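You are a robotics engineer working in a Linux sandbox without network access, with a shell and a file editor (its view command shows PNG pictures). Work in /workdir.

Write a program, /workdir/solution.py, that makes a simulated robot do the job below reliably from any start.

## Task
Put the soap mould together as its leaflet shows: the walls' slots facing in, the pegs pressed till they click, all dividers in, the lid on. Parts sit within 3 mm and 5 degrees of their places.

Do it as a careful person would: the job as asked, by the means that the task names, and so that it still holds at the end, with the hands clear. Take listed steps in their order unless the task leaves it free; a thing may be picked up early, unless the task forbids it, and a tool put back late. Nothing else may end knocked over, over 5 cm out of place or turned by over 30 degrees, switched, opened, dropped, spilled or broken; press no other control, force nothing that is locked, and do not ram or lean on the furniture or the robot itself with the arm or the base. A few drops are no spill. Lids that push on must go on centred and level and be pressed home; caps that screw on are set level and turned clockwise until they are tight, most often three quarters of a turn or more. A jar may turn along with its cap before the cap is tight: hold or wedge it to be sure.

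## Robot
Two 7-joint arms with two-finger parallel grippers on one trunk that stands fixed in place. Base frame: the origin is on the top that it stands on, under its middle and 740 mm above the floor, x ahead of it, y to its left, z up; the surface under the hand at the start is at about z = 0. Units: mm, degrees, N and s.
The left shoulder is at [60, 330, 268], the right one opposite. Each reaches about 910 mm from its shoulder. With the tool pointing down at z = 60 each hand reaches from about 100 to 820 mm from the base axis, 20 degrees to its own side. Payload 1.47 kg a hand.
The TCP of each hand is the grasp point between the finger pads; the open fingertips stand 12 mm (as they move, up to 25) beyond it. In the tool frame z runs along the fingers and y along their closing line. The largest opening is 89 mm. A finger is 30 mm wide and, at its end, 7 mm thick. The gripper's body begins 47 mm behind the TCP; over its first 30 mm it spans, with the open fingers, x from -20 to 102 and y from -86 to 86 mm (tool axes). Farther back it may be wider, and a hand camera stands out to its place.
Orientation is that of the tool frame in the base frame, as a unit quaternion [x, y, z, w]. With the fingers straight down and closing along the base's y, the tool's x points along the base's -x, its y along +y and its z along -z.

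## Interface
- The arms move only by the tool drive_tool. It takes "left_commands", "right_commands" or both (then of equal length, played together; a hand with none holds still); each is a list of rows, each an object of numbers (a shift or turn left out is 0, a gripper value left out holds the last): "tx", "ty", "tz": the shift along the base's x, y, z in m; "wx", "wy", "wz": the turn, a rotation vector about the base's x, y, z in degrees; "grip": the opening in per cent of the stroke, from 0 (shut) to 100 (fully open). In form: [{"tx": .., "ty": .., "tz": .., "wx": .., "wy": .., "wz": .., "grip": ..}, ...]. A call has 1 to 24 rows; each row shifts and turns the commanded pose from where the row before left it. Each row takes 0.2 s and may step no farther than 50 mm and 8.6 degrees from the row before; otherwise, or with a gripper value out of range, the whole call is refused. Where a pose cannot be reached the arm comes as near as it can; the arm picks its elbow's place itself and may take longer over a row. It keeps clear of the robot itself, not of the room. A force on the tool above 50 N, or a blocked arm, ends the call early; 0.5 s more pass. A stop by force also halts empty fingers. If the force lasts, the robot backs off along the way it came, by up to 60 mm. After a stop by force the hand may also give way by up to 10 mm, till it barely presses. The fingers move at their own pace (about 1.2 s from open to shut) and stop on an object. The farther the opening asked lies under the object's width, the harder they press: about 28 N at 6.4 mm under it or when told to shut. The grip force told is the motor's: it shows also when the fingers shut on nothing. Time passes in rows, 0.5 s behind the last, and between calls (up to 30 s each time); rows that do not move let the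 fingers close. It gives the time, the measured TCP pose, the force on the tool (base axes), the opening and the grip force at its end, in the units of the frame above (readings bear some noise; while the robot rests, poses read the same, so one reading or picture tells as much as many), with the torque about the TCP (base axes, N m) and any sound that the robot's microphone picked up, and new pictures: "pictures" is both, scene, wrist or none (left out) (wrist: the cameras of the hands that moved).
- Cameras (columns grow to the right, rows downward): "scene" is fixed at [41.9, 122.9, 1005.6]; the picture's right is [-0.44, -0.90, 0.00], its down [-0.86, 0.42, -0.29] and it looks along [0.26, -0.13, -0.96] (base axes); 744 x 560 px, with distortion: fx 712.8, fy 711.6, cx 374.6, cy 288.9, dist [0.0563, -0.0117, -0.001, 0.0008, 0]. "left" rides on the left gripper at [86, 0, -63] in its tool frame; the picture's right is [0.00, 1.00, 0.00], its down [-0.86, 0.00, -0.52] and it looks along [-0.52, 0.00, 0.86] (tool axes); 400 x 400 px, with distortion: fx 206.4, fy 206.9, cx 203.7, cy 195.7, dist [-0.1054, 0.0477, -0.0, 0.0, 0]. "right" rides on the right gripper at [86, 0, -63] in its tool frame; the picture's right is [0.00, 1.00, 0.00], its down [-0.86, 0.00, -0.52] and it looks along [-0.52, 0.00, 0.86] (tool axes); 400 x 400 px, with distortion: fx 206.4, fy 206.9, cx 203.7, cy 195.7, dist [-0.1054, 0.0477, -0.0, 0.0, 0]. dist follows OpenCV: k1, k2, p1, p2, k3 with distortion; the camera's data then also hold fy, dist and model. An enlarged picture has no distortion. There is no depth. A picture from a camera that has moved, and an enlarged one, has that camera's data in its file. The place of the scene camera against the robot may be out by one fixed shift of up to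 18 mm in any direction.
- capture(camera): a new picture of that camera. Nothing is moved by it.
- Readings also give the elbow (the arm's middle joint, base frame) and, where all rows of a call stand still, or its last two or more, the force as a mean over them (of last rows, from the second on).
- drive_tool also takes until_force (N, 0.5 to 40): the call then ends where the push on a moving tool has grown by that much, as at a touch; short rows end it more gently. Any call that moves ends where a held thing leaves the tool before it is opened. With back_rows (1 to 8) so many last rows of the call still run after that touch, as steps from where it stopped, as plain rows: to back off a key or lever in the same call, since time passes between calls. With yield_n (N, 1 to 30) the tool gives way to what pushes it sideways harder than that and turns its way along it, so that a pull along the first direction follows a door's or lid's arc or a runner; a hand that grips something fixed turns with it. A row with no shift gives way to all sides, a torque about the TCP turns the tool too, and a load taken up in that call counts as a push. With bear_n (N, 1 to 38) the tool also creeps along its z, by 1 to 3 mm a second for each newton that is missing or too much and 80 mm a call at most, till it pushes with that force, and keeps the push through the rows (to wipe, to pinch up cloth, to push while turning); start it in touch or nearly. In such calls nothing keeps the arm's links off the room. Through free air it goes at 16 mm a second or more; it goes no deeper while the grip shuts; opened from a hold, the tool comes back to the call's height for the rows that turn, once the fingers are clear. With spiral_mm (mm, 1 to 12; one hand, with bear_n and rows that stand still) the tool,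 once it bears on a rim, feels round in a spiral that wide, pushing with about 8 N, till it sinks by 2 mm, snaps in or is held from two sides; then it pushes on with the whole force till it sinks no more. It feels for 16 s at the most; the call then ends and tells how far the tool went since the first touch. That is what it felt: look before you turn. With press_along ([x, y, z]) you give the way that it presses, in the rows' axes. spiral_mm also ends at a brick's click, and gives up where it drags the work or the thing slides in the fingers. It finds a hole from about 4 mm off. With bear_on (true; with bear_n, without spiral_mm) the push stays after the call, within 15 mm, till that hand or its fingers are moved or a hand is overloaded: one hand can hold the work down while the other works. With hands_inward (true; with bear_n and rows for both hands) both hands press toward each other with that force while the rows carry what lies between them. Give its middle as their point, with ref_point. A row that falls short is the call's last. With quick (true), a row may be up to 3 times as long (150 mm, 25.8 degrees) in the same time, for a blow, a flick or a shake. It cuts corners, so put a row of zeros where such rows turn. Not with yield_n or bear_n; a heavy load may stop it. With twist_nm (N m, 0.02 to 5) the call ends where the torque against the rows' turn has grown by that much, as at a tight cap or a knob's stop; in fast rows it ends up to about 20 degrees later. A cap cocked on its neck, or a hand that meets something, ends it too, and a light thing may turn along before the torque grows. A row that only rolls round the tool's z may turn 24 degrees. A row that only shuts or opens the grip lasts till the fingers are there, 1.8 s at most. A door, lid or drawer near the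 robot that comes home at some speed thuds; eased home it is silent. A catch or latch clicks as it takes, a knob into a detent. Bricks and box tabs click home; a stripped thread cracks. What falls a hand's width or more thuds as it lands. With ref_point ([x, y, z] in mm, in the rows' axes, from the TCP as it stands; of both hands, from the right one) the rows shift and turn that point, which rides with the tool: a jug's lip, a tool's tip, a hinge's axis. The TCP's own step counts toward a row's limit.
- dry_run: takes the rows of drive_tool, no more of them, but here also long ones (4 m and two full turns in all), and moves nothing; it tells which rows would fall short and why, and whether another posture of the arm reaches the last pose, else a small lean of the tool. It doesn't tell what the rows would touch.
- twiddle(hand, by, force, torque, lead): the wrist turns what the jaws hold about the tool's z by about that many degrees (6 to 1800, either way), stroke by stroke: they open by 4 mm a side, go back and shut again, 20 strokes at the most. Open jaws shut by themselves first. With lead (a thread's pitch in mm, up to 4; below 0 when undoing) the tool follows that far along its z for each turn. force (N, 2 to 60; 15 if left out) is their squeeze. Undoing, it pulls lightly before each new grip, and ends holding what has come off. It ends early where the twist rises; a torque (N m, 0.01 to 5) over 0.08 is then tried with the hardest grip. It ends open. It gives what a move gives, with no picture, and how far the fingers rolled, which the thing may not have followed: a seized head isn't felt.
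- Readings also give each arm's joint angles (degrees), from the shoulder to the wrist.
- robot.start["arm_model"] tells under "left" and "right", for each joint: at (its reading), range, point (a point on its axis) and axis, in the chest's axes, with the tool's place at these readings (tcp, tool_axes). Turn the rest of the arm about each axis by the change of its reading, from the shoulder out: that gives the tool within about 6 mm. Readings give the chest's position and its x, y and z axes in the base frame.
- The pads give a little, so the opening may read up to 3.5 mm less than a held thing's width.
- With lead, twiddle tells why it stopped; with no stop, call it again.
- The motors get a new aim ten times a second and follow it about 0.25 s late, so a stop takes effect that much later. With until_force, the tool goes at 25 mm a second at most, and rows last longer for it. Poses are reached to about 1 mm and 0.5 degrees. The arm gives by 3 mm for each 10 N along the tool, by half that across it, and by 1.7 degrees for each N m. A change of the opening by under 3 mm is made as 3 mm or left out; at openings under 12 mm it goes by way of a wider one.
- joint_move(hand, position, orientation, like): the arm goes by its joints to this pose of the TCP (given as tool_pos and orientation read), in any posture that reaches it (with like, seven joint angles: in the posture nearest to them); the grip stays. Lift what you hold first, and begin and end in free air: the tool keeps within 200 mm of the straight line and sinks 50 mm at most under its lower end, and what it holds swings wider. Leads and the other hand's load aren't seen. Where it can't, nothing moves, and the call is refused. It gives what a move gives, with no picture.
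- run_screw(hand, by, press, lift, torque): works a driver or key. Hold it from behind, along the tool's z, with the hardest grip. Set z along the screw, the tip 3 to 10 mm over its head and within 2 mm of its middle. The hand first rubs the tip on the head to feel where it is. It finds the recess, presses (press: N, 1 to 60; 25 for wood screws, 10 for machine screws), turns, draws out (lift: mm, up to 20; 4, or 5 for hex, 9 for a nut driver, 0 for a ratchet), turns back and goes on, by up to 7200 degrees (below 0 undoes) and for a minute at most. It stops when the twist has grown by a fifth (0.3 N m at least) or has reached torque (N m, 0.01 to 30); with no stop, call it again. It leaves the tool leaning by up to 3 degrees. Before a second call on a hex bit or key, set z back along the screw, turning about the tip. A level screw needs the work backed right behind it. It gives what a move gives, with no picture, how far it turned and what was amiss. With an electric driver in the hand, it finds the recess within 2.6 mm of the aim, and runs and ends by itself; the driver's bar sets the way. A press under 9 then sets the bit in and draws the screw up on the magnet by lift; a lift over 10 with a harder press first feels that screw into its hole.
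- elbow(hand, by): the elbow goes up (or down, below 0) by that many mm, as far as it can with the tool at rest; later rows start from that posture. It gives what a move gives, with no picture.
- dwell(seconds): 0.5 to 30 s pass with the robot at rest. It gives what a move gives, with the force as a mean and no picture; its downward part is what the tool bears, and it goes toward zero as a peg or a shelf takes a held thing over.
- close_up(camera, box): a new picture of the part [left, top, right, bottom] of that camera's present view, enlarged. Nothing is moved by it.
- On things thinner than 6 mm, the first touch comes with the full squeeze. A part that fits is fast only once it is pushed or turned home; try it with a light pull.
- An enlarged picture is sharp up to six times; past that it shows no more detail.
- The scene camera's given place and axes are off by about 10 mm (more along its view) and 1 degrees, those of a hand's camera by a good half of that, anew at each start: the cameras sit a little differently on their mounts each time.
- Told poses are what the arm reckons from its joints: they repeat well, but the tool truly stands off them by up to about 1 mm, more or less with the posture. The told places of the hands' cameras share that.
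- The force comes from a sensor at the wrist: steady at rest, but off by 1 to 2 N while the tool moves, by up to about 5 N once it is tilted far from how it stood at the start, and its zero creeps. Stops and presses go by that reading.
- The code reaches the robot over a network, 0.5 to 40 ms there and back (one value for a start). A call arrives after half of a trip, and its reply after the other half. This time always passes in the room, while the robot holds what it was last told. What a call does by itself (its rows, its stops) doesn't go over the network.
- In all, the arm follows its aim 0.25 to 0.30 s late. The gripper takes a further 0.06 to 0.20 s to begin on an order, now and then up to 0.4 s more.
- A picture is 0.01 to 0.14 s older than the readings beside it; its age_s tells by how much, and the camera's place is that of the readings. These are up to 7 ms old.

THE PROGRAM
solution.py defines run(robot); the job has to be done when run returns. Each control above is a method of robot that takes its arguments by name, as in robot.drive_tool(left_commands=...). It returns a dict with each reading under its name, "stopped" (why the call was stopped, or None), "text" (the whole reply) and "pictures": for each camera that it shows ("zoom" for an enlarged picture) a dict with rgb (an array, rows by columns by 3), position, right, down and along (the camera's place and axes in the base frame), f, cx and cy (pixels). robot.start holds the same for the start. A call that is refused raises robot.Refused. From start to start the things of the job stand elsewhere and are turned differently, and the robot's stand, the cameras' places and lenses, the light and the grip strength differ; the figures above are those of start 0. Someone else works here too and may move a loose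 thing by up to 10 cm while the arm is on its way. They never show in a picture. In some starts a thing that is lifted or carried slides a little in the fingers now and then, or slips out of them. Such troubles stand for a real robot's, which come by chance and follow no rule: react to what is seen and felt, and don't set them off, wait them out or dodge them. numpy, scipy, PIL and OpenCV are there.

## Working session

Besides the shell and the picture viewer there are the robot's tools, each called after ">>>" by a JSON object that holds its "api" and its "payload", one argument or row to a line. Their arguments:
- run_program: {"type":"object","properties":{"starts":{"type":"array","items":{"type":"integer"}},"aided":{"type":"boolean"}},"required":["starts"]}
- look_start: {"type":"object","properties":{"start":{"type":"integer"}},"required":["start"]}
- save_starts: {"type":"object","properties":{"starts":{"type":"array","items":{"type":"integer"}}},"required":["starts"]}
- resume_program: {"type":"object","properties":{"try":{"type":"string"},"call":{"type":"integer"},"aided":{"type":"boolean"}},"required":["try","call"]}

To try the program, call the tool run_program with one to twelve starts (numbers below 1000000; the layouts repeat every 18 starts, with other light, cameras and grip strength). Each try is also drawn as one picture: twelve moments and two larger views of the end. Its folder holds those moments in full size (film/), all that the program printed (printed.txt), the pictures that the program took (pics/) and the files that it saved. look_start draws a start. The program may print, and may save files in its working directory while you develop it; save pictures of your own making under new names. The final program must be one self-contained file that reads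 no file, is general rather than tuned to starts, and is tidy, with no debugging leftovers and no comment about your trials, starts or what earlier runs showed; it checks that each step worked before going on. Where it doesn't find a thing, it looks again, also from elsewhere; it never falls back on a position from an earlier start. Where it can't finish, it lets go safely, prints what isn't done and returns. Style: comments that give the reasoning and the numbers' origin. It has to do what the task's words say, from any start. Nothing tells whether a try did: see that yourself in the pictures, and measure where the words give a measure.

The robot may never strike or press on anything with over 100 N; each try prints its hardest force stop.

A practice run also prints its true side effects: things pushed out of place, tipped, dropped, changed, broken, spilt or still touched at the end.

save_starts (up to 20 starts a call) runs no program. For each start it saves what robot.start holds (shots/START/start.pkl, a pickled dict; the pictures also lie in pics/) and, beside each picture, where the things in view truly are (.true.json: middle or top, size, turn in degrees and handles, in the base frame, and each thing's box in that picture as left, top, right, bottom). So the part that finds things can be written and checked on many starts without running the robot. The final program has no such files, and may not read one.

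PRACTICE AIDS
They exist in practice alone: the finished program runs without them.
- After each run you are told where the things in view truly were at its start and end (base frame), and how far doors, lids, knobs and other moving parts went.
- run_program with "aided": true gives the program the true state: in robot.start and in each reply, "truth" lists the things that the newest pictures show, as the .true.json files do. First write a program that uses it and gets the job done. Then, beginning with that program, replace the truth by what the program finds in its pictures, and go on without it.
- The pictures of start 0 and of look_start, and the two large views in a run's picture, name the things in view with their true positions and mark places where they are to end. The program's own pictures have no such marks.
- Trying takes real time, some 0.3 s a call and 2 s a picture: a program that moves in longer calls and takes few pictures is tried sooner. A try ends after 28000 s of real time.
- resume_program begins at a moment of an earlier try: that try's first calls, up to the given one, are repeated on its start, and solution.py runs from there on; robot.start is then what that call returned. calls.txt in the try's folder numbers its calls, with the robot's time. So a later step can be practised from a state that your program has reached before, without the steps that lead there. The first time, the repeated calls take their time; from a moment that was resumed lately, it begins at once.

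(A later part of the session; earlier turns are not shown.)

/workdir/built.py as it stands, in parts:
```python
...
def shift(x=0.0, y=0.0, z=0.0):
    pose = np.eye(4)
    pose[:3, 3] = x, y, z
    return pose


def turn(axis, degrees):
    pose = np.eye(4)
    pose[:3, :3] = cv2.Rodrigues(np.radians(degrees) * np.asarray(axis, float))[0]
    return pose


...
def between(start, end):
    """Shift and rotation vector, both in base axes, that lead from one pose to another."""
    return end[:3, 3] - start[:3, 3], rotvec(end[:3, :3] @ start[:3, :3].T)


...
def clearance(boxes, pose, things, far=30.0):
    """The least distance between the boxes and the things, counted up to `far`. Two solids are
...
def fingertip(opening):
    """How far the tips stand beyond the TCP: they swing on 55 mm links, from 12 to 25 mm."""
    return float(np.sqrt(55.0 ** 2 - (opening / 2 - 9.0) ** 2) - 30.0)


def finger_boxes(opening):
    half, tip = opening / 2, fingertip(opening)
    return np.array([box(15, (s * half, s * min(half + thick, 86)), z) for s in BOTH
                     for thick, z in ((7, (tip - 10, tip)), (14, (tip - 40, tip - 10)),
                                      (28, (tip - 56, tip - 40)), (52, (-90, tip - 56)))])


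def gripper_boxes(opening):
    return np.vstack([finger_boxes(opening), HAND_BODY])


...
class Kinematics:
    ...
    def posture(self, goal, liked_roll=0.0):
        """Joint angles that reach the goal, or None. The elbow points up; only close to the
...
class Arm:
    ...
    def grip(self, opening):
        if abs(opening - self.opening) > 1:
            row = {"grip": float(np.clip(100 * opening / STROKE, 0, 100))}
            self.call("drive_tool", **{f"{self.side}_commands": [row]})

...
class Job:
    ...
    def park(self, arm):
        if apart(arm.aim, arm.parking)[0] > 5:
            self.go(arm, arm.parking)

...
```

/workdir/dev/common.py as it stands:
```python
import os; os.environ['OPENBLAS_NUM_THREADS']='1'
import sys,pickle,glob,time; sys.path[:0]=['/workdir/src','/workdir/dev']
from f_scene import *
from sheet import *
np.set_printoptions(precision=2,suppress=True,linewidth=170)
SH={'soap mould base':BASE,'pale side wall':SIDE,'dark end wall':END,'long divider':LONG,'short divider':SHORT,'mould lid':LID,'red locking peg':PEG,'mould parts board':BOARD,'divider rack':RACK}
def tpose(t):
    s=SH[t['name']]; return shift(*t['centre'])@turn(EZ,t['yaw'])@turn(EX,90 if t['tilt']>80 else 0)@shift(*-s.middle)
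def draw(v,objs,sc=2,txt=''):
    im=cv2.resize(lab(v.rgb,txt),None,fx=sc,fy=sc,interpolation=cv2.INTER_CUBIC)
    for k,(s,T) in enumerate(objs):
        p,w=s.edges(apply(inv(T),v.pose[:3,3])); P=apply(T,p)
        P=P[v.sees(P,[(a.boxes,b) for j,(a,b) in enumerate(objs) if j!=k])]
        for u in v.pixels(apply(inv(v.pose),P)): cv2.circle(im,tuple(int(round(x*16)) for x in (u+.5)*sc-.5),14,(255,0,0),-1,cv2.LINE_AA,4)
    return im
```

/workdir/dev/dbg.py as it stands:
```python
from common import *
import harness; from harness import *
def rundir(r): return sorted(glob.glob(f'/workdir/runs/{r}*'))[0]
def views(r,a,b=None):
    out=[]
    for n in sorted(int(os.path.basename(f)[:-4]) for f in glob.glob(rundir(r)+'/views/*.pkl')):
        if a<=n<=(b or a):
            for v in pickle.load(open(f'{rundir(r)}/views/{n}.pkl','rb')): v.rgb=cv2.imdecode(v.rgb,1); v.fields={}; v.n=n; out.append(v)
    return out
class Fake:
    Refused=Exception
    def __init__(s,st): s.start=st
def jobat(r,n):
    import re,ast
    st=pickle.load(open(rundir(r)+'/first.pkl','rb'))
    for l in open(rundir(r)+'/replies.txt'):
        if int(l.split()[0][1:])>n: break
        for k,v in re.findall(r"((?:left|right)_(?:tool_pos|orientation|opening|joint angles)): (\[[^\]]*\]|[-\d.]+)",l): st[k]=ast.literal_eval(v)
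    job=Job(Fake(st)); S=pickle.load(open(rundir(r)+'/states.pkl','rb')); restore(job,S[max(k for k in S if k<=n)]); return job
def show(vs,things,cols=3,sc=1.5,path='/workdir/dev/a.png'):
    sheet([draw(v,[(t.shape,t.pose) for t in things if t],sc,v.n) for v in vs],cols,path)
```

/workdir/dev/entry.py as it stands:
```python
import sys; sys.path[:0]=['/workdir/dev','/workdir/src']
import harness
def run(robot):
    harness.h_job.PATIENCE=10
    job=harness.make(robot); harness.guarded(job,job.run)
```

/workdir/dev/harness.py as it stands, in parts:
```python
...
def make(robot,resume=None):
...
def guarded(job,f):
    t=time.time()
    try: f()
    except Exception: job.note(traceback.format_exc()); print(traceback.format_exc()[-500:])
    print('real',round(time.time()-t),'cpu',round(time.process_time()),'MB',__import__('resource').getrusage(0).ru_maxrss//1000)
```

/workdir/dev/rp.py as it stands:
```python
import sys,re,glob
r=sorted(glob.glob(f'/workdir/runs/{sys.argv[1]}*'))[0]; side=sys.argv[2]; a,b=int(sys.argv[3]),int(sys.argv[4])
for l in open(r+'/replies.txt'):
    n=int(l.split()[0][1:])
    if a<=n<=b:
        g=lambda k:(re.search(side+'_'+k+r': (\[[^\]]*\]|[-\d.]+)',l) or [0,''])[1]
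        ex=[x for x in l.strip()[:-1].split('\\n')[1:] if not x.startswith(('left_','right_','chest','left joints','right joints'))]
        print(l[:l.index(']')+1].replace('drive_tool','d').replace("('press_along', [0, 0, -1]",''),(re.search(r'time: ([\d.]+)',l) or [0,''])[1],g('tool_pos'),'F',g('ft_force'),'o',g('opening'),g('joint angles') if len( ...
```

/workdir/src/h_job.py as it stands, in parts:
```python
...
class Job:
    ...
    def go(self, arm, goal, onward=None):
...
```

```bash
cd /workdir; dev/lr 020_start23 600 900 " step\|plan" 260 | head -50; python dev/rp.py 020_start23 right 672 686 j; ls runs/020_start23 runs/020_start23/film
```

```text
#602 678s   hover 0.81 [ 1.72 -0.19 -0.11] [-0.01 -0.05 -0.11]
#606 682s   down [ 0.2  -0.2   0.22] [ 0.12 -0.06  0.2 ] False
#607 682s   hover 0.72 [-0.96  0.39 -0.03] [-0.01 -0.06 -0.01]
#608 683s   grip 16.0 16.0 [-0.2  0.  -0.5] 26.1
#611 686s   load 0.82 0.94 0.82 0.94 41 [-0.51 -1.03  0.4 ] [0.01 0.67 0.01]
#617 695s   load 0.63 0.69 0.63 0.69 83 [-1.18  0.33  0.81] [-0.   -0.21  0.03]
#617 695s   pass 0.89 [-1.49 -0.86 -0.58] [ 0.05 -0.01  0.03]
#619 698s   in [ 0.16 -0.01 -0.09] [-0.02 -0.01 -0.13] None
#620 699s   grip 16.0 16.0 [-0.5  0.7 -0.2] 24.8
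#632 708s   load 0.83 0.88 0.83 0.88 65 [-1.04  0.34  1.11] [-0.12 -0.55  0.  ]
#632 708s   mould 0.74 955 [ 0.92  0.11 -1.14] [ 0.37  0.02 -0.13]
#639 710s   load 0.78 0.77 0.78 0.77 87 [-0.03 -0.1  -0.01] [-0.13  0.13  0.  ]
#639 710s   mould 0.68 844 [ 0.03 -0.51 -0.58] [ 0.31 -0.01 -0.11]
#641 714s   lower 14.91 [-0.2 -0.3 -0.1] []
#647 720s   home 7.61 False
#658 733s   press [-0.42 -0.81 -0.56] [ 0.14 -0.09 -0.21]
#663 734s   mould 0.74 785 [ 0.11 -0.22 -0.32] [ 0.37 -0.04  0.26]
#663 734s   check 0.86 37 0.77 0.84
#663 734s peg
#668 750s   inspect 0.82 [ 173.78 -395.64   10.25] [ 0.31 -0.7   2.42] 90.3
#668 750s   pick right lean 15 30.0 [  0.   -21.99  18.  ]
#670 762s   hover 0.8 [-0.56 -1.48 -0.13] [-0.02  0.04 -0.17]
#674 767s   down [-0.3   0.33 -0.68] [-0.13 -0.14  0.02] False
#675 767s   hover 0.72 [ 0.2  -0.36 -0.12] [-0.02  0.04  0.63]
#676 769s   grip 16.0 16.0 [ 0.   0.1 -0.4] 25.5
#679 771s   load 0.68 0.85 0.68 0.85 51 [-0.25 -0.46  0.37] [0.   0.7  0.03]
#681 776s TROUBLE the right arm stopped on its way: stopped (right hand): the held thing left the tool; the commanded pose is now the measured one
#717 798s survey 24 19 lid0.66(513,-387,24) long0.82(342,302,26) short0.82(382,315,26) short0.85(422,327,25) short0.80(462,340,25) peg0.65(279,-152,26) peg0.71(317,-341,17)
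#738 824s hunt [(0.71, array([ 316.86, -340.6 ,   17.16]), 89), (0.56, array([ 279.23, -152.39,   25.23]), 179)]
#738 824s peg
#742 836s   inspect 0.81 [ 316.88 -341.03   18.58] [ 0.03 -0.42  1.42] 89.5
#742 836s   pick right lean 15 63.0 [-20.91  -9.22  24.5 ]
#745 841s   hover 0.83 [-0.16  0.1  -0.02] [-0.    0.01  0.08]
#749 846s   down [ 0.16  0.22 -0.08] [0.05 0.16 0.04] False
#750 846s   hover 0.79 [-0.93  0.43 -0.05] [-0.    0.02  0.63]
#751 847s   grip 48.7 49.0 [-3.4  0.3  7.5] 26.1
#754 850s   load 0.68 0.86 0.82 0.88 45 [-1.86 -0.75  2.19] [ 0.04 -0.09 -0.02]
#756 856s   laid [ 159.87 -159.7     7.95] [-0.1   0.35 -0.82] [-0.13  0.06 -0.03]
#758 858s peg
#764 878s   inspect 0.8 [ 155.26 -156.62    9.15] [-4.62  3.09  1.2 ] 90.2
#764 878s   pick right lean 0 30.0 [  0.   -19.99  18.  ]
#767 885s   hover 0.8 [-0.21  0.59 -0.1 ] [ 0.01 -0.01 -0.13]
#771 890s   down [-0.23  0.19 -0.27] [-0.13 -0.13  0.13] False
#772 890s   hover 0.76 [ 0.08 -1.05 -0.09] [ 0.02 -0.01  0.25]
#773 892s   grip 15.7 16.0 [-0.5 -0.3 -0.2] 24.5
#776 895s   load 0.83 0.79 0.83 0.79 44 [-0.19 -0.97  0.83] [ 0.    0.34 -0.06]
#784 906s   load 0.84 0.84 0.84 0.84 80 [0.77 0.14 0.83] [-0.    0.25  0.04]
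#784 906s   pass 0.86 [0.08 0.45 0.13] [-0.03  0.02 -0.02]
#786 910s   in [-0.36  0.48 -0.59] [-0.2   0.08 -0.15] None
#787 911s   grip 16.0 16.0 [ 0.6  0.3 -0.2] 27.4
#672 d [] 762.7 [174.8, -413.6, 70.1] F [0.1, 0.1, -0.4] o 30.0 [-65.2, -49.2, 30.5, 178.4, 29.3, 65.5, 89.4] []
#673 d [('until_force', 3.5)] 765.5 [170.9, -407.1, 36.8] F [-0.1, -0.1, -0.4] o 30.0 [-9.5, -49.0, -54.1, 181.1, -40.7, 58.0, 136.4] []
#674 d [('until_force', 3.5)] 767.2 [169.8, -404.8, 30.7] F [0.0, -0.1, -0.4] o 30.0 [-7.0, -49.1, -58.8, 181.3, -45.0, 57.7, 138.8] []
#676 d [] 768.7 [169.9, -404.9, 30.7] F [0.0, 0.1, -0.4] o 16.0 [-7.0, -49.1, -58.8, 181.3, -45.0, 57.6, 138.8] []
#677 d [] 770.2 [170.0, -405.5, 65.1] F [-0.1, 0.0, -0.7] o 16.0 [-8.7, -60.9, -51.2, 179.6, -38.4, 70.7, 139.0] []
#678 d [] 771.4 [169.9, -405.2, 118.0] F [-0.1, -0.1, -0.6] o 16.0 [-6.5, -70.5, -41.6, 174.5, -28.8, 84.1, 140.8] []
#680 d [] 773.6 [169.8, -405.0, 117.7] F [0.0, 0.1, -0.7] o 16.0 [-6.5, -70.5, -41.7, 174.5, -28.8, 84.1, 140.8] []
#681 joint_move [('hand', 'right')] 776.1 [311.3, -249.4, 171.1] F [0.5, 0.1, -0.6] o 5.6 [0.3, -24.7, -9.1, 153.9, 30.6, 72.4, 52.4] ['heard: thud', 'stopped (right hand): the held thing left the tool; the commanded pose is now the measured']
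#682 d [] 777.6 [311.5, -250.0, 171.8] F [0.5, 0.1, -0.6] o 5.6 [0.3, -24.7, -9.2, 153.8, 30.5, 72.4, 52.5] []
#683 joint_move [('hand', 'right')] 780.2 [379.5, -600.6, 329.7] F [-0.3, 0.0, -0.5] o 5.6 [-38.9, -11.8, -1.3, 112.8, -0.1, 79.0, -40.3] []
#684 joint_move [('hand', 'left')] 782.3 [379.7, -600.1, 329.5] F [-0.3, 0.1, -0.4] o 5.6 [-38.8, -11.9, -1.3, 112.9, -0.1, 78.9, -40.1] []
runs/020_start23:
calls.txt
film
film.png
first.pkl
log.txt
pics
printed.txt
replies.txt
solution.py
states.pkl
views

runs/020_start23/film:
00_0s.png
01_38s.png
02_105s.png
03_133s.png
04_166s.png
05_280s.png
06_393s.png
07_594s.png
08_745s.png
09_930s.png
10_1302s.png
11_1400s.png
```

```bash
cd /workdir; dev/lg 020_start23 40 240; cd dev; cat > t29.py <<'E'
from dbg import *
job=jobat('020_start23',738)
vs=views('020_start23',718,738)
print(len(vs),[v.n for v in vs])
show(vs,[t for t in job.scene.loose if t.shape is PEG],cols=4,sc=1.0)
E
python t29.py
```

```text
#828 944s peg
#832 949s   inspect 0.59 [ 279.18 -152.32   25.38] [-0.05  0.07  0.15] 179.2
#832 949s TROUBLE the fingers have no room to take it
#879 970s survey 36 20 leaflet0.58(600,0,131) rack0.61(354,305,11) board0.68(375,-279,18) lid0.66(512,-387,27) long0.85(342,302,24) short0.81(463,339,22) short0.89(382,321,17) short0.84(423,326,19) peg0.58(279,-153,27)
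#900 997s hunt []
#900 997s peg
#900 997s TROUBLE it is not to be seen
#934 1019s survey 24 20 leaflet0.57(627,1,133) rack0.53(354,306,9) board0.66(374,-279,18) lid0.67(512,-387,25) long0.81(342,302,26) short0.82(382,315,26) short0.84(422,327,26) short0.82(462,340,25) peg0.66(279,-153,26)
#953 1043s hunt []
#953 1043s peg
#953 1043s TROUBLE it is not to be seen
#999 1067s survey 36 20 leaflet0.60(600,1,131) rack0.60(354,305,10) board0.68(374,-280,17) lid0.66(512,-387,27) long0.86(342,302,25) short0.81(463,339,23) short0.90(383,319,18) short0.83(423,326,19) peg0.59(279,-153,26)
#1020 1093s hunt []
#1020 1093s peg
#1020 1093s TROUBLE it is not to be seen
#1054 1114s survey 24 15 leaflet0.59(627,1,133) rack0.54(354,306,9) board0.67(374,-280,17) lid0.66(513,-387,24) long0.83(342,302,26) short0.83(382,315,25) short0.84(422,328,25) short0.80(462,340,25) peg0.67(279,-152,26)
#1075 1142s hunt []
#1075 1142s peg
#1075 1142s TROUBLE it is not to be seen
#1121 1166s survey 36 18 leaflet0.51(622,6,132) rack0.61(354,305,10) board0.68(374,-280,17) lid0.67(513,-387,26) long0.87(342,302,25) short0.90(383,316,24) short0.81(463,340,24) short0.61(536,-133,17) peg0.58(279,-152,26)
#1142 1192s hunt []
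#1142 1192s peg
#1142 1192s TROUBLE it is not to be seen
#1176 1215s survey 24 16 leaflet0.57(627,0,133) rack0.54(354,305,10) board0.67(373,-279,17) lid0.66(512,-387,24) long0.81(342,302,26) short0.81(382,314,26) short0.83(422,327,26) short0.81(462,340,26) peg0.67(278,-153,26)
#1197 1243s hunt []
#1197 1243s peg
#1197 1243s TROUBLE it is not to be seen
#1243 1268s survey 36 19 leaflet0.57(601,-0,131) rack0.61(353,305,10) board0.68(375,-280,17) lid0.64(513,-388,24) long0.86(342,302,24) short0.91(383,317,21) short0.81(463,339,22) short0.85(423,326,21) peg0.59(279,-153,27)
#1262 1294s hunt []
#1262 1294s peg
#1262 1294s TROUBLE it is not to be seen
#1296 1316s survey 24 16 leaflet0.58(627,1,133) rack0.54(354,306,9) board0.67(374,-280,17) lid0.67(513,-387,24) long0.81(342,302,26) short0.82(382,315,26) short0.84(422,328,26) short0.81(462,340,26) peg0.65(279,-153,25)
#1317 1341s hunt []
#1317 1341s peg
#1317 1341s TROUBLE it is not to be seen
#1363 1366s survey 36 18 leaflet0.51(624,-6,132) rack0.61(353,305,11) board0.68(374,-279,17) lid0.66(513,-387,26) long0.85(342,302,24) short0.90(383,319,19) short0.81(463,339,22) short0.61(535,-133,18) peg0.59(279,-152,27)
#1384 1391s hunt []
#1384 1391s peg
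#1384 1391s TROUBLE it is not to be seen
#1385 1400s DONE 7
18 [724, 724, 724, 724, 724, 724, 731, 731, 731, 731, 731, 731, 738, 738, 738, 738, 738, 738]
```

View /workdir/dev/a.png

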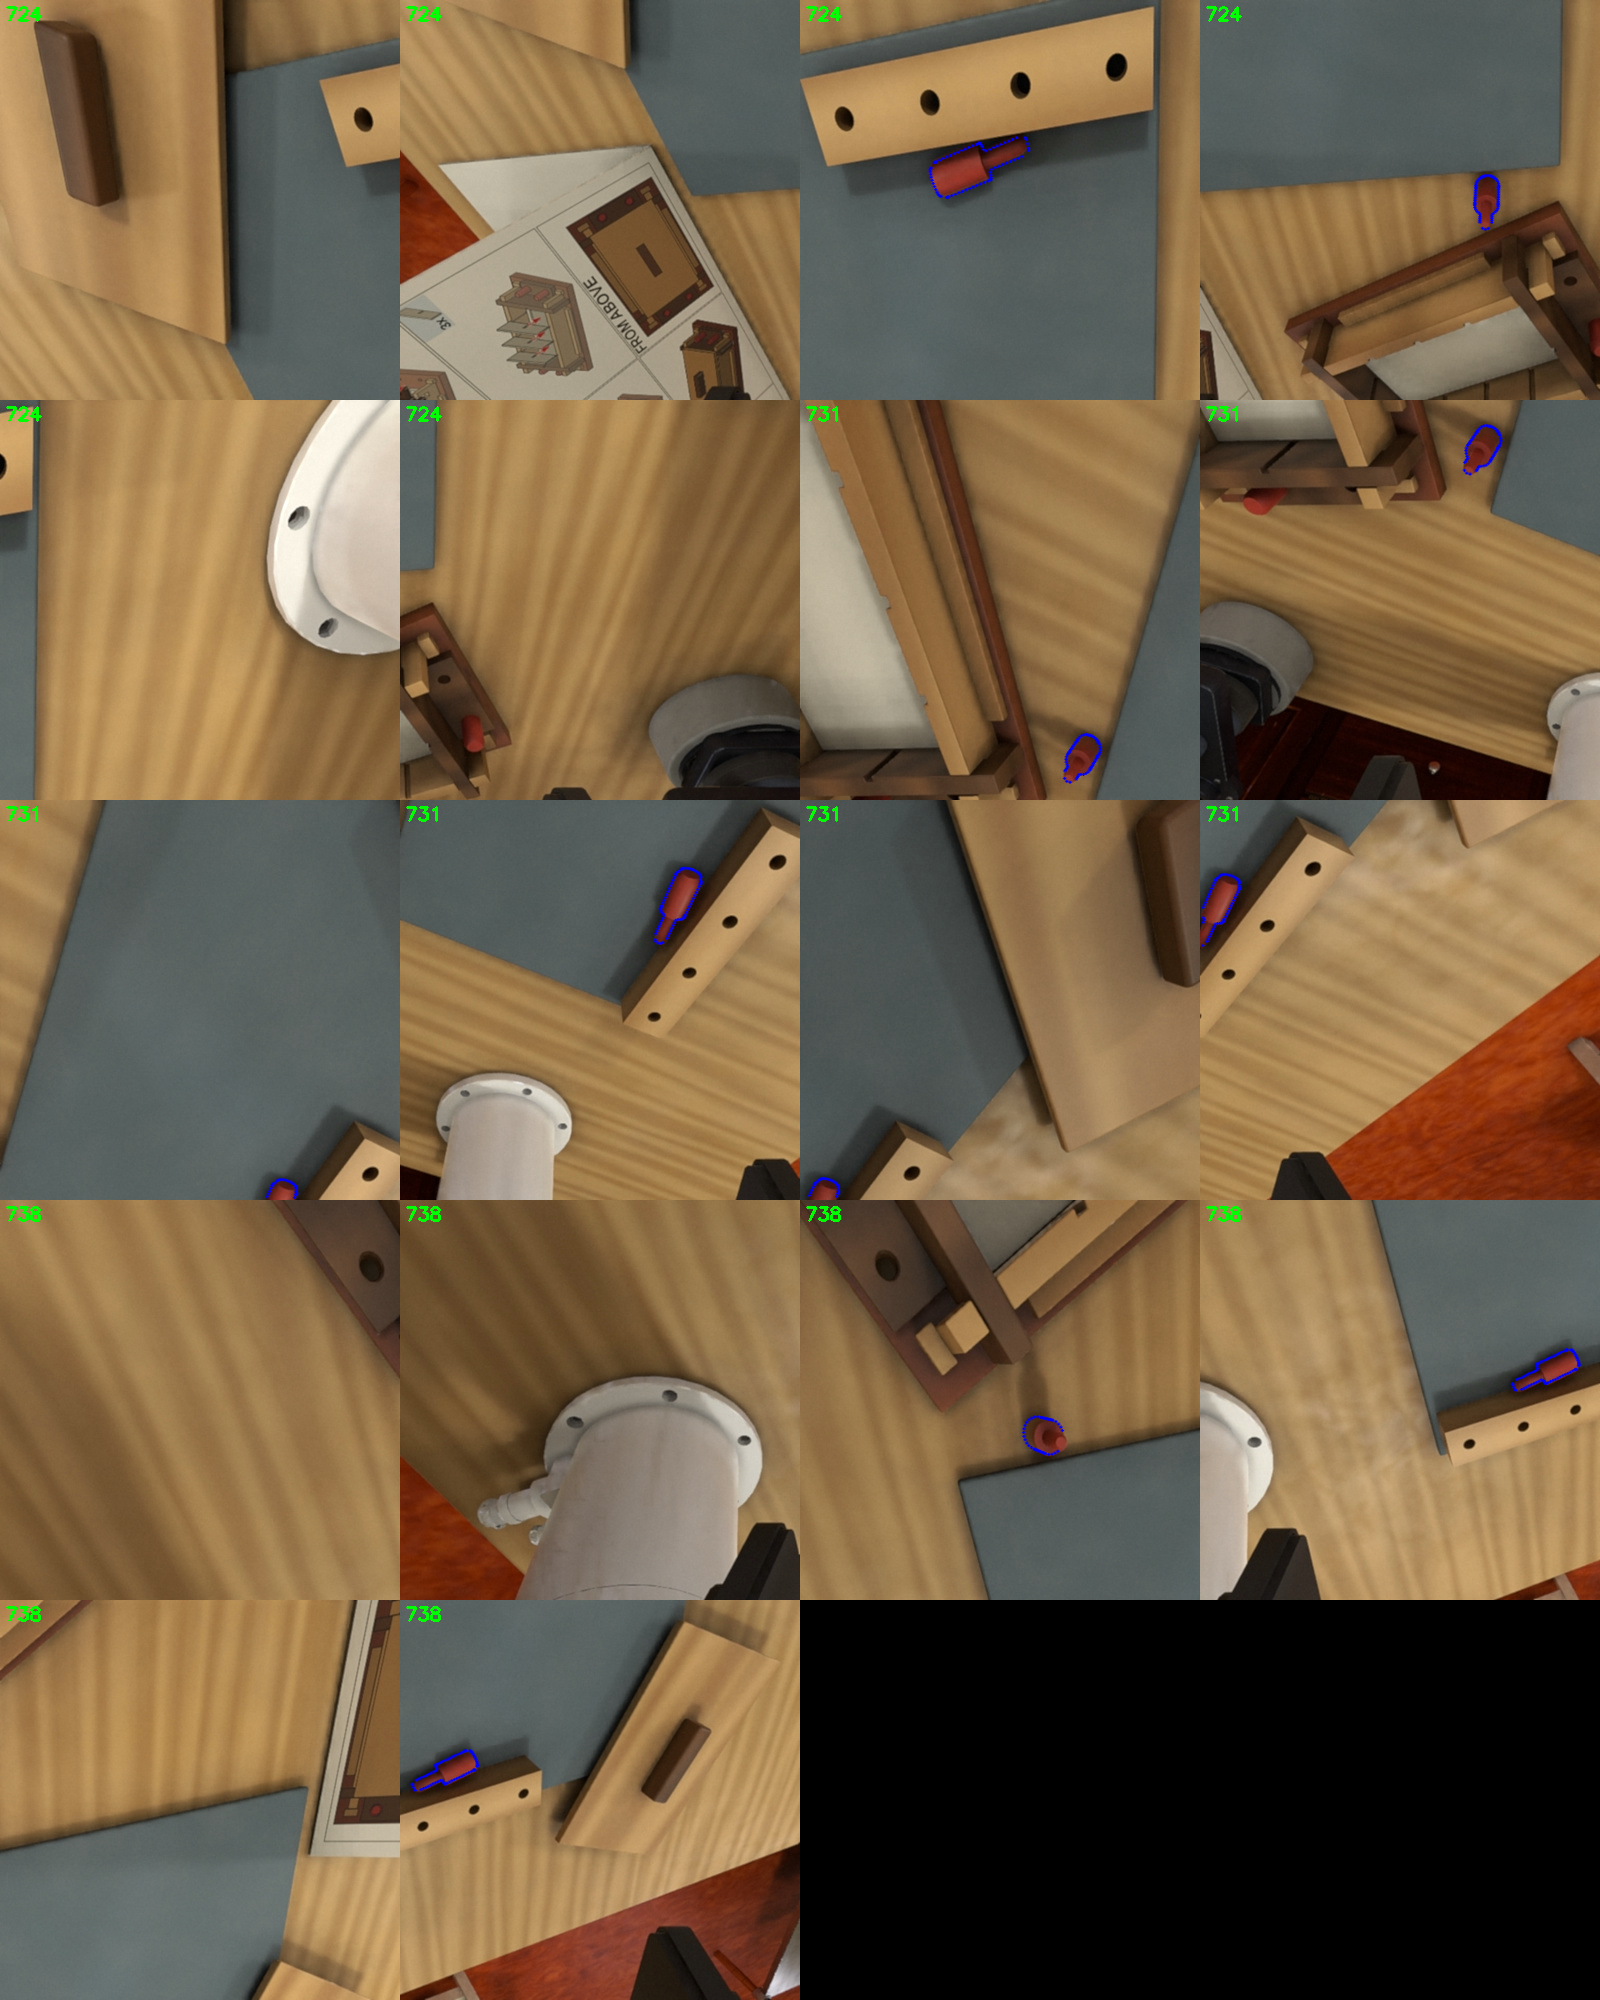

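```bash
cd /workdir; grep -h "dry_run" runs/020_start70/replies.txt runs/019_start1/replies.txt | grep "fall short" | cut -c1-700 | head -8; dev/lg 020_start70 45 170 | grep -v survey
```

```text
#533 dry_run [] "right hand would fall short: row 1, 2, 3 (row 1: the arm would meet the robot's body; short by 4.0 mm and 0.0 degrees; no clear posture reaches the last pose from here; it does with the tool turned by [25.0, 6.0, -15.0] degrees about the base axes)"
#579 dry_run [] "right hand would fall short: row 2, 3 (row 2: the arm would meet the robot's body; short by 22.0 mm and 0.0 degrees; no clear posture reaches the last pose from here; it does with the tool turned by [25.0, 6.0, -15.0] degrees about the base axes)"
#636 dry_run [] "left hand would fall short: row 2, 3 (row 2: the arm would meet the robot's body; short by 7.0 mm and 0.0 degrees; no clear posture reaches the last pose from here)"
#678 dry_run [] "right hand would fall short: row 1, 2, 3, 4, 5, 6, 7 (row 1: the arm would meet the robot's body; short by 12.0 mm and 0.0 degrees; no clear posture reaches the last pose from here)"
#730 dry_run [] "right hand would fall short: row 2, 3 (row 2: the arm would meet the robot's body; short by 4.0 mm and 0.0 degrees; another posture of the arm reaches the last pose)"
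#773 dry_run [] "right hand would fall short: row 2, 3 (row 2: the arm would meet the robot's body; short by 8.0 mm and 0.0 degrees; no clear posture reaches the last pose from here)"
#839 dry_run [] "right hand would fall short: row 2, 3 (row 2: the arm would meet the robot's body; short by 18.0 mm and 0.0 degrees; no clear posture reaches the last pose from here; it does with the tool turned by [25.0, 6.0, -15.0] degrees about the base axes)"
#883 dry_run [] "right hand would fall short: row 2, 3 (row 2: the arm would meet the robot's body; short by 5.0 mm and 0.0 degrees; no clear posture reaches the last pose from here; it does with the tool turned by [12.0, -6.0, -5.0] degrees about the base axes)"
#527 541s   inspect 0.85 [ 153.36 -375.33    8.1 ] [-0.66  0.35 -0.67] 90.7
#527 541s   pick right lean 30 63.0 [ -6.   -17.77  24.5 ]
#533 551s TROUBLE the arm cannot reach it that way
#569 576s peg
#573 602s   inspect 0.86 [ 153.42 -375.61    8.15] [-0.81  0.26 -0.34] 90.5
#573 602s   pick right lean 30 63.0 [ -6.   -17.77  24.5 ]
#579 612s TROUBLE the arm cannot reach it that way
#624 638s peg
#628 664s   inspect 0.85 [ 153.65 -375.41    9.  ] [-0.19  0.42  0.33] 90.7
#628 664s   pick left lean 45 63.0 [-11.   -17.77  24.5 ]
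#636 682s TROUBLE the arm cannot reach it that way
#670 701s peg
#674 726s   inspect 0.85 [ 153.52 -375.71    8.7 ] [0.12 0.26 1.41] 90.5
#674 726s   pick right lean 30 25.0 [  0.   -21.14  37.3 ]
#678 735s TROUBLE the arm cannot reach it that way
#722 758s peg
#726 784s   inspect 0.85 [ 153.13 -375.89    9.55] [-0.86 -0.11  0.68] 91.1
#726 784s   pick right lean 29 30.0 [  0.   -18.64  21.5 ]
#730 793s TROUBLE the arm cannot reach it that way
#765 813s peg
#769 838s   inspect 0.85 [ 153.09 -375.91    9.23] [-0.27 -0.29  1.36] 90.5
#769 838s   pick right lean 33 22.0 [  0.   -23.14  37.3 ]
#773 848s TROUBLE the arm cannot reach it that way
#831 895s hunt [(0.81, array([ 154.07, -375.54,    8.44]), 91)]
#831 895s peg
#835 908s   inspect 0.84 [ 153.34 -375.48    8.93] [-0.73  0.05  0.5 ] 90.5
#835 908s   pick right lean 30 63.0 [ -6.   -17.77  24.5 ]
#839 915s TROUBLE the arm cannot reach it that way
#875 939s peg
#879 964s   inspect 0.85 [ 153.34 -375.76    8.7 ] [ 0.62 -0.65  2.39] 90.1
#879 964s   pick right lean 30 30.0 [  0.   -18.64  21.5 ]
#883 976s TROUBLE the arm cannot reach it that way
#928 1001s peg
#932 1028s   inspect 0.85 [ 153.29 -375.4     8.26] [-0.51  0.55 -0.5 ] 90.0
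#932 1028s   pick left lean 45 63.0 [-11.   -17.77  24.5 ]
#939 1046s TROUBLE the arm cannot reach it that way
#942 1053s DONE 7
```

```bash
cd /workdir; cat > solution.py <<'E'
import sys; sys.path[:0]=['/workdir/dev','/workdir/src']
import harness,pickle,time
from harness import *
def run(robot):
    job=harness.make(robot); arm=job.arms[1]; rng=np.random.default_rng(1); out=[]
    def f():
        job.park(job.arms[0])
        t0=time.time()
        for opening,centre,rr,count in ((30,(60,-330),(85,190),260),(63,(60,-330),(85,190),100),(0,(60,-330),(75,150),100),(30,(0,0),(100,240),140)):
            arm.grip(opening)
            job.go(arm,shift(300,centre[1] or -100,130)@DOWN)
            n=0
            while n<count:
                tool=shift(*centre)@turn(EZ,rng.uniform(-75,75))@shift(rng.uniform(*rr),0,rng.uniform(5,40))@turn(EZ,rng.uniform(-70,70))@turn(EY,rng.choice([0,15,30,45]))@turn(EZ,rng.uniform(-180,180))@DOWN@shift(z=-fingertip(opening))
                c=clearance(gripper_boxes(opening),tool,[POSTS],100)
                if c<3 or c>70 or arm.model.posture(tool) is None: continue
                by,spin=between(arm.aim,tool); t=time.time()
                r=robot.dry_run(right_commands=[dict(zip(("tx","ty","tz","wx","wy","wz"),np.r_[by/1000,spin].tolist()))])
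                out.append((opening,centre,tool,r['text'],time.time()-t)); n+=1
                pickle.dump(out,open('dry.pkl','wb'))
                if time.time()-t0>1500: return
    harness.guarded(job,f)
E
```

```text
(no output)
```

>>> {"api": "run_program", "payload": {
  "starts": [0],
  "aided": true
}}

```text
start 0: the program ran to its end; ended at 29 s after 609 calls; force stops 0; side effects: none; picture: runs/021_start0/film.png
truly, at the start (base frame, mm): soap mould base middle [334.0, 4.0, 12.0], turned 161.0 degrees; pale side wall middle [207.0, 277.0, 12.0], turned -77.0 degrees; pale side wall middle [313.0, 300.0, 32.0], turned -93.0 degrees; long divider middle [361.0, 297.0, 25.0], turned -93.0 degrees; short divider middle [402.0, 295.0, 25.0], turned -93.0 degrees; short divider middle [444.0, 293.0, 25.0], turned -93.0 degrees; short divider middle [486.0, 291.0, 25.0], turned -93.0 degrees; dark end wall middle [258.0, -250.0, 32.0], turned -90.0 degrees; dark end wall middle [330.0, -250.0, 32.0], turned -90.0 degrees; mould lid middle [457.0, -280.0, 26.0], turned -90.0 degrees; red locking peg middle [193.0, -392.0, 8.0], turned -52.0 degrees; red locking peg middle [291.0, -368.0, 38.0], turned -90.0 degrees; red locking peg middle [332.0, -368.0, 38.0], turned -90.0 degrees; red locking peg middle [293.0, -405.0, 8.0], turned -102.0 degrees; divider rack middle [373.0, 297.0, 10.0], turned -93.0 degrees; soap mould leaflet middle [635.0, 45.0, 133.0], turned -89.0 degrees
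truly, at the end (base frame, mm): soap mould base middle [334.0, 4.0, 12.0], turned 161.0 degrees; pale side wall middle [207.0, 277.0, 12.0], turned -77.0 degrees; pale side wall middle [313.0, 300.0, 32.0], turned -93.0 degrees; long divider middle [361.0, 297.0, 25.0], turned -93.0 degrees; short divider middle [402.0, 295.0, 25.0], turned -93.0 degrees; short divider middle [444.0, 293.0, 25.0], turned -93.0 degrees; short divider middle [486.0, 291.0, 25.0], turned -93.0 degrees; dark end wall middle [258.0, -250.0, 32.0], turned -90.0 degrees; dark end wall middle [330.0, -250.0, 32.0], turned -90.0 degrees; mould lid middle [457.0, -280.0, 26.0], turned -90.0 degrees; red locking peg middle [193.0, -392.0, 8.0], turned -52.0 degrees; red locking peg middle [291.0, -368.0, 38.0], turned -90.0 degrees; red locking peg middle [332.0, -368.0, 38.0], turned -90.0 degrees; red locking peg middle [293.0, -405.0, 8.0], turned -102.0 degrees; mould parts board middle [375.0, -280.0, 18.0], turned -90.0 degrees; soap mould leaflet middle [635.0, 45.0, 133.0], turned -89.0 degrees
real 114 cpu 8 MB 124
```

```bash
cd /workdir; cp dev/entry.py solution.py; cd dev; cat > t30.py <<'E'
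from dbg import *
import re,collections
D=pickle.load(open('/workdir/runs/021_start0/dry.pkl','rb'))
print(collections.Counter(re.sub(r'[-\d.]+','#',d[3])[:200] for d in D).most_common())
job=Job(Fake(pickle.load(open('/workdir/runs/021_start0/first.pkl','rb'))))
rows=[]
for o,c,tool,text,t in D:
    ok='fall short' not in text or 'another posture' in text
    body="robot's body" in text
    f=[clearance(finger_boxes(o),tool,[POSTS],100)]+[clearance(HAND_BODY[k:k+1],tool,[POSTS],150) for k in range(4)]
    rows.append((o,c[1],ok,body,*f))
R=np.array(rows,float)
for cy in (-330,0):
  for o in (0,30,63):
    S=R[(R[:,1]==cy)&(R[:,0]==o)]
    if not len(S): continue
    m=S[:,4:].min(1)
    print(cy,o,[(a,int((S[(m>=a)&(m<a+8),2]==1).sum()),int((S[(m>=a)&(m<a+8),2]==0).sum())) for a in range(0,72,8)])
E
python t30.py
```

```text
[('every row is in reach', 497), ("right hand would fall short: row # (row #: the arm would meet the robot's body; short by # mm and # degrees; no clear posture reaches the last pose from here)", 32), ("right hand would fall short: row # (row #: the arm would meet the robot's body; short by # mm and # degrees; no clear posture reaches the last pose from here; it does with the tool turned by [#, #, #]", 20), ('right hand would fall short: row # (row #: joint #, # at its end (# is at the shoulder); short by # mm and # degrees; another posture of the arm reaches the last pose)', 18), ("right hand would fall short: row # (row #: the arm would meet the robot's body; short by # mm and # degrees; another posture of the arm reaches the last pose)", 15), ('right hand would fall short: row # (row #: the arm would meet the other arm; short by # mm and # degrees; no clear posture reaches the last pose from here; it does with the tool turned by [#, #, #] de', 15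), ('right hand would fall short: row # (row #: joint #, # at its end (# is at the shoulder); short by # mm and # degrees; no clear posture reaches the last pose from here; it does with the tool turned by ', 2), ('right hand would fall short: row # (row #: joint # at its end (# is at the shoulder); short by # mm and # degrees; another posture of the arm reaches the last pose)', 1)]
-330 0 [(0, 2, 4), (8, 10, 5), (16, 9, 0), (24, 12, 0), (32, 15, 0), (40, 8, 0), (48, 15, 0), (56, 13, 0), (64, 7, 0)]
-330 30 [(0, 1, 10), (8, 9, 4), (16, 26, 13), (24, 41, 0), (32, 32, 0), (40, 35, 0), (48, 36, 0), (56, 29, 0), (64, 24, 0)]
-330 63 [(0, 3, 4), (8, 4, 4), (16, 7, 5), (24, 11, 1), (32, 18, 0), (40, 7, 0), (48, 17, 0), (56, 11, 0), (64, 8, 0)]
0 30 [(0, 6, 3), (8, 17, 4), (16, 20, 5), (24, 18, 5), (32, 14, 0), (40, 15, 2), (48, 9, 0), (56, 15, 0), (64, 7, 0)]
```

```bash
cd /workdir/dev; cat >> t30.py <<'E'
print('fail body')
for r in R[(R[:,2]==0)&(R[:,3]==1)&(R[:,4:].min(1)>11)]: print(r.round())
print('ok near')
for r in R[(R[:,2]==1)&(R[:,1]==-330)&(R[:,4:].min(1)<17)]: print(r.round())
E
python t30.py | tail -n +6
```

```text
fail body
[  30. -330.    0.    1.   14.   32.   93.   31.   75.]
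[  30. -330.    0.    1.   23.   41.  102.   38.   84.]
[  30. -330.    0.    1.   11.   23.   28.  102.   93.]
[  30. -330.    0.    1.   19.   18.   91.   22.   48.]
[  30. -330.    0.    1.   21.   50.   81.  106.  125.]
[  30. -330.    0.    1.   21.   40.   74.   93.   99.]
[  30. -330.    0.    1.   77.   78.   20.  150.   74.]
[  30. -330.    0.    1.   16.   43.   69.  111.  119.]
[  30. -330.    0.    1.   22.   48.   75.  100.  127.]
[  30. -330.    0.    1.   21.   46.   69.  118.  117.]
[  30. -330.    0.    1.   16.   49.   76.  119.  130.]
[  30. -330.    0.    1.   18.   46.   87.   94.  126.]
[  30. -330.    0.    1.   26.   31.   17.  115.   75.]
[  30. -330.    0.    1.   22.   43.   71.  110.  116.]
[  63. -330.    0.    1.   22.   32.   99.   46.   73.]
[  63. -330.    0.    1.   16.   46.   82.   98.   85.]
[  63. -330.    0.    1.   29.   36.   17.  120.   76.]
[  63. -330.    0.    1.   29.   61.   32.  136.  130.]
[  63. -330.    0.    1.   17.   44.   65.  112.  123.]
[  63. -330.    0.    1.   12.   35.   49.  114.   95.]
[  63. -330.    0.    1.   18.   47.   71.  116.  110.]
[   0. -330.    0.    1.   13.   30.   38.  108.  102.]
[   0. -330.    0.    1.   14.   30.   83.   76.  110.]
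[   0. -330.    0.    1.   64.   73.   12.  149.   88.]
[30.  0.  0.  1. 87. 74. 16. 53. 64.]
[ 30.   0.   0.   1.  67.  74.  26. 117.  62.]
ok near
[  30. -330.    1.    0.    8.   20.   47.   85.   70.]
[  30. -330.    1.    0.   46.   66.   10.  145.  106.]
[  30. -330.    1.    0.   10.   32.   89.   49.   93.]
[  30. -330.    1.    0.   14.   31.   73.   75.   62.]
[  30. -330.    1.    0.   29.   42.  102.   87.   16.]
[  30. -330.    1.    0.   55.   39.   13.  115.   38.]
[  30. -330.    1.    0.   16.   34.   71.   91.   61.]
[  30. -330.    1.    0.   17.   44.  101.   50.   86.]
[  30. -330.    1.    0.   16.   48.  103.   44.   89.]
[  30. -330.    1.    0.   40.   45.   12.  124.   54.]
[  30. -330.    1.    0.   10.   58.   97.   62.  119.]
[  30. -330.    1.    0.    7.   53.   12.  121.  116.]
[  30. -330.    1.    0.   23.   31.   11.  115.   89.]
[  63. -330.    1.    0.   14.   46.   89.   94.   91.]
[  63. -330.    1.    0.   43.   44.  112.   49.    7.]
[  63. -330.    1.    0.   40.   10.   53.   95.    9.]
[  63. -330.    1.    0.    5.   31.   87.   69.   53.]
[  63. -330.    1.    0.   32.   32.   15.  116.   63.]
[  63. -330.    1.    0.   37.   66.    4.  137.   98.]
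[  63. -330.    1.    1.   15.   26.   11.  108.   87.]
[   0. -330.    1.    0.   25.   14.   33.   96.   64.]
[   0. -330.    1.    1.   38.   55.   13.  135.   88.]
[   0. -330.    1.    0.   15.   30.   54.  106.  109.]
[   0. -330.    1.    0.    7.   59.   94.   65.  127.]
[   0. -330.    1.    0.   24.   64.   16.  133.  120.]
[   0. -330.    1.    0.   11.   25.   11.   99.   94.]
[   0. -330.    1.    0.   58.   55.   12.  132.   55.]
[   0. -330.    1.    0.   11.   13.   78.   47.   62.]
[   0. -330.    1.    0.   13.    9.   33.   82.    8.]
[   0. -330.    1.    0.   29.   60.    4.  137.  103.]
[   0. -330.    1.    0.   65.   58.    9.  133.   54.]
[   0. -330.    1.    0.   23.   17.   33.   77.   16.]
[   0. -330.    1.    0.   14.   26.   62.   84.   85.]
```

```bash
cd /workdir; dev/lr 020_start58 110 130; python dev/rp.py 020_start58 left 118 128 j;  dev/lr 020_start58 190 290; python dev/rp.py 020_start58 left 200 210 j
```

```text
#119 143s   inspect 0.68 [246.43 259.62  31.63] [-0.31  0.04  0.31] 0.4
#119 143s   pick left lean 0 26.0 [ 0.    0.   44.92]
#123 146s   hover 0.84 [-0.09  0.38 -0.19] [ 0.07 -0.05  0.09]
#127 151s   down [0.27 0.25 3.94] [-0.14  0.09 -0.03] False
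#127 151s TROUBLE the fingers met something on their way
#120 joint_move [('hand', 'left')] 145.8 [247.1, 260.1, 118.3] F [0.0, 0.3, 0.0] o 26.4 [-5.9, -59.7, 31.7, 174.7, 30.3, 64.5, -88.4] []
#124 dry_run []   F  o   []
#125 d [] 146.7 [246.2, 260.5, 93.1] F [0.1, 0.3, 0.2] o 26.4 [-3.7, -54.7, 33.1, 177.5, 32.3, 57.3, -87.5] []
#126 d [('until_force', 3.5)] 148.9 [246.3, 260.4, 58.4] F [0.0, 0.3, -0.3] o 26.4 [6.4, -41.8, 23.2, 181.0, 23.9, 41.2, -79.8] []
#127 d [('until_force', 3.5)] 150.6 [246.7, 260.2, 57.3] F [0.0, 0.4, 0.1] o 26.4 [6.5, -41.2, 23.3, 181.1, 24.1, 40.6, -79.8] []
#128 d [] 152.2 [246.7, 260.4, 122.2] F [-0.1, 0.2, -0.2] o 26.4 [4.0, -56.7, 19.8, 175.3, 19.0, 61.5, -79.7] []
#190 208s hunt [(0.7, array([246.48, 259.55,  31.9 ]), 0)]
#190 208s side wall
#200 243s   inspect 0.67 [246.43 259.87  32.07] [-0.04  0.31  0.17] 0.5
#200 243s   pick left lean 0 26.0 [ 0.    0.   44.92]
#205 248s   hover 0.83 [-0.57 -0.01  0.04] [ 0.02 -0.16  0.07]
#209 253s   down [-0.22  0.34  4.77] [-0.05  0.07  0.03] False
#209 253s TROUBLE the fingers met something on their way
#244 274s survey 24 26 lid0.68(515,-389,25) end0.73(289,-291,32) end0.67(339,-168,28) long0.76(345,267,25) short0.85(470,277,25) short0.83(429,274,25)
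#266 309s hunt [(0.72, array([246.7 , 259.53,  31.61]), 0)]
#266 309s side wall
#276 343s   inspect 0.68 [246.52 259.71  31.89] [-0.18  0.18  0.28] 0.5
#276 343s   pick left lean 0 26.0 [22.    0.   44.92]
#280 347s   hover 0.85 [-0.15 -0.12  0.02] [-0.   -0.09  0.09]
#284 352s   down [ 0.54  0.42 -0.14] [-0.04  0.02 -0.04] False
#286 352s   hover 0.82 [0.15 0.06 0.16] [ 0.07 -0.09 -0.07]
#287 353s   grip 12.1 12 [ 0.  -0.3  0. ] 24.6
#201 d [] 245.6 [262.5, 294.0, 217.3] F [0.7, -0.3, -0.1] o 26.4 [2.4, -42.5, -0.3, 152.8, 6.8, 83.7, -21.0] []
#202 joint_move [('hand', 'left')] 248.5 [247.1, 260.5, 118.9] F [0.3, -0.2, 0.2] o 26.4 [-4.6, -58.9, 30.0, 174.8, 28.5, 64.0, 93.1] []
#206 dry_run []   F  o   []
#207 d [] 249.4 [246.5, 260.4, 94.2] F [-0.2, 0.0, -0.2] o 26.4 [-3.4, -54.6, 32.5, 177.4, 31.6, 57.4, 92.9] []
#208 d [('until_force', 3.5)] 251.7 [245.7, 260.0, 59.7] F [0.3, -0.1, -0.1] o 26.4 [6.0, -42.3, 24.0, 180.9, 24.5, 42.0, 99.9] []
#209 d [('until_force', 3.5)] 253.4 [245.7, 260.2, 58.8] F [0.4, 0.0, -0.1] o 26.4 [6.0, -42.1, 24.1, 181.0, 24.7, 41.6, 99.9] []
#210 d [] 254.9 [247.2, 259.5, 124.0] F [0.2, -0.4, -0.1] o 26.4 [3.6, -56.9, 20.2, 174.9, 19.3, 62.0, 100.2] []
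```

```bash
cd /workdir; dev/lr 020_start58 535 600; grep -n TROUBLE runs/020_start64/log.txt runs/020_start14/log.txt | cut -c1-260
```

```text
#535 562s   mould 0.71 895 [ 0.3   0.05 -0.59] [-0.19  0.02 -0.03]
#535 562s   check 0.88 41 0.94 0.69
#535 562s peg
#540 576s   inspect 0.85 [ 307.27 -459.45    7.84] [-0.88 -0.48 -2.14] 89.6
#540 576s   pick right lean 0 25.0 [  0.   -19.99  18.  ]
#543 581s   hover 0.8 [-0.49 -0.15 -0.04] [-0.   -0.01  0.01]
#547 586s   down [-0.08  0.23 -0.25] [ 0.21 -0.06  0.06] False
#548 586s   hover 0.08 [0.49 2.71 0.01] [ 0.   -0.    0.05]
#548 586s TROUBLE it is not where it was
#591 611s survey 30 21 lid0.71(515,-390,25) long0.71(345,267,26) short0.85(428,274,25) short0.64(528,-173,12) short0.76(470,278,25) peg0.71(278,-543,8
runs/020_start64/log.txt:96:#265 275s TROUBLE it is not where it was
runs/020_start64/log.txt:199:#509 555s TROUBLE it does not sit in its place
runs/020_start64/log.txt:212:#574 622s TROUBLE it is not to be seen
runs/020_start64/log.txt:367:#932 930s TROUBLE the right hand did not get through: stopped in row 4 (right hand): the held thing left the tool; the commanded pose is now the measured one
runs/020_start14/log.txt:40:#140 172s TROUBLE the left arm cannot get there: it found no way there; nothing moved
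```

```bash
cd /workdir; dev/lr 020_start64 465 640 "plan" 170; dev/lr 020_start14 125 150
```

```text
#476 524s   load 0.76 0.8 0.76 0.8 67 [-0.22 -0.05 -0.36] [ 0.    0.16 -0.  ]
#476 524s   mould 0.65 814 [0.56 0.47 0.5 ] [-0.2   0.13 -0.14]
#481 527s   load 0.76 0.76 0.76 0.76 54 [0.48 0.13 0.39] [-0.01 -0.08 -0.01]
#481 527s   mould 0.64 631 [-0.23  0.19 -0.04] [-0.15  0.02 -0.11]
#483 530s   lower 13.59 [ 1.1 -0.4 -0.8] []
#483 530s     step [176.2 183.1  83. ] [ 1.1 -0.4 -0.8] []
#484 532s     step [176.7 182.4  82. ] [0.7 0.  4.9] []
#485 533s     step [176.8 182.7  79.4] [ 0.8 -0.4  4.4] []
#486 534s     step [176.6 182.6  76.6] [-0.1  0.3  6.8] []
#487 535s     step [177.1 182.4  76. ] [-0.7  1.1 10.4] []
#488 536s   home 6.69 False
#493 542s     step [177.7 182.1  85. ] [0.4 0.  0.7] []
#494 543s     step [178.6 181.4  84.6] [1.2 0.1 6.2] []
#495 544s     step [180.4 180.2  83.5] [ 1.6 -0.9 12.7] []
#496 545s     step [180.9 179.8  83.1] [ 0.1  0.  20.7] []
#497 546s     step [181.2 179.1  82.8] [-0.6  2.6 28.2] []
#498 547s     step [181.4 179.2  82.5] [-2.4  1.9 35.7] []
#499 548s     step [181.3 179.4  82. ] [-4.7  3.5 45.4] []
#500 549s   press [ 3.82 -1.8   5.77] [-0.19 -0.09  0.12]
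#505 550s   mould 0.66 822 [ 0.13  0.16 -0.09] [-0.06  0.26  0.13]
#505 550s   check 0.88 37 0.61 4.86
#509 555s   mould 0.69 862 [ 0.25 -0.52 -0.56] [ 0.04  0.08 -0.05]
#509 555s   check 0.86 72 0.26 5.6
#509 555s TROUBLE it does not sit in its place
#544 575s survey 24 23 lid0.71(487,-225,28) long0.76(336,463,26) short0.73(378,458,26) short0.83(461,447,25) short0.80(420,452,26) peg0.78(176,182,34) peg0.70(358,-254,11
#556 596s hunt [(0.78, array([175.95, 181.76,  34.49]), 1)]
#556 596s peg
#560 605s   inspect 0.86 [176.32 182.18  34.78] [0.37 0.43 0.28] 1.0
#565 617s     step [178.4 179.8  83.4] [0.5 0.  0.6] []
#566 618s     step [178.7 179.3  83.2] [0.9 0.9 7.3] []
#567 619s     step [179.9 178.8  82.9] [ 1.  -0.7 13.7] []
#568 620s     step [179.7 179.6  78.4] [ 0.9 -0.8 13. ] ['heard: snap']
#569 621s   press [ 1.1  -0.56  1.37] [0.23 0.16 0.02]
#574 622s   mould 0.64 828 [-0.01  0.98  0.18] [-0.09  0.23  0.02]
#574 622s   check 0.86 37 0.46 1.9
#574 622s peg
#574 622s TROUBLE it is not to be seen
#614 645s survey 30 21 lid0.77(487,-224,26) short0.81(378,458,25) short0.85(420,453,25) long0.74(336,463,25) short0.84(461,448,24) peg0.79(359,-253,12)
#614 645s peg
#618 666s   inspect 0.83 [ 358.55 -253.15   11.98] [-0.04  0.17 -0.03] 98.3
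#618 666s   pick right lean 8 25.0 [  0.   -19.99  51.  ]
#621 672s   hover 0.84 [-0.34  0.37 -0.1 ] [ 0.02 -0.02  0.41]
#625 676s   down [-0.33  0.38 -0.1 ] [ 0.03  0.04 -0.03] False
#626 676s   hover 0.86 [ 0.43  0.06 -0.1 ] [ 0.03 -0.03 -0.07]
#627 678s   grip 15.8 16.0 [ 0.1 -0.5 -0.3] 22.1
#630 680s   load 0.9 0.95 0.9 0.95 50 [-0.47 -0.02  0.39] [-0.    0.36 -0.05]
#632 686s   laid [159.82 -20.07  11.31] [-0.16 -0.05 -0.29] [-0.09  0.13 -0.05]
#634 688s peg
#638 694s   inspect 0.84 [158.39 -21.37   8.98] [-1.43 -1.3  -2.33] 90.3
#638 694s   pick right lean 0 30.0 [  0.   -19.99  18.  ]
#126 159s   bear [167.5 267.7  39.5] [-0.4  0.9  3.8]
#127 162s   slid [168.6 187.5  39.6] [0.9 2.2 4.1] []
#128 164s side wall
#136 168s   inspect 0.75 [161.09 231.9    6.  ] [ 0.95 -0.07  0.21] 90.0
#136 168s   pick left lean 0 60.0 [66.   19.19 23.  ]
#140 172s TROUBLE the left arm cannot get there: it found no way there; nothing moved
```

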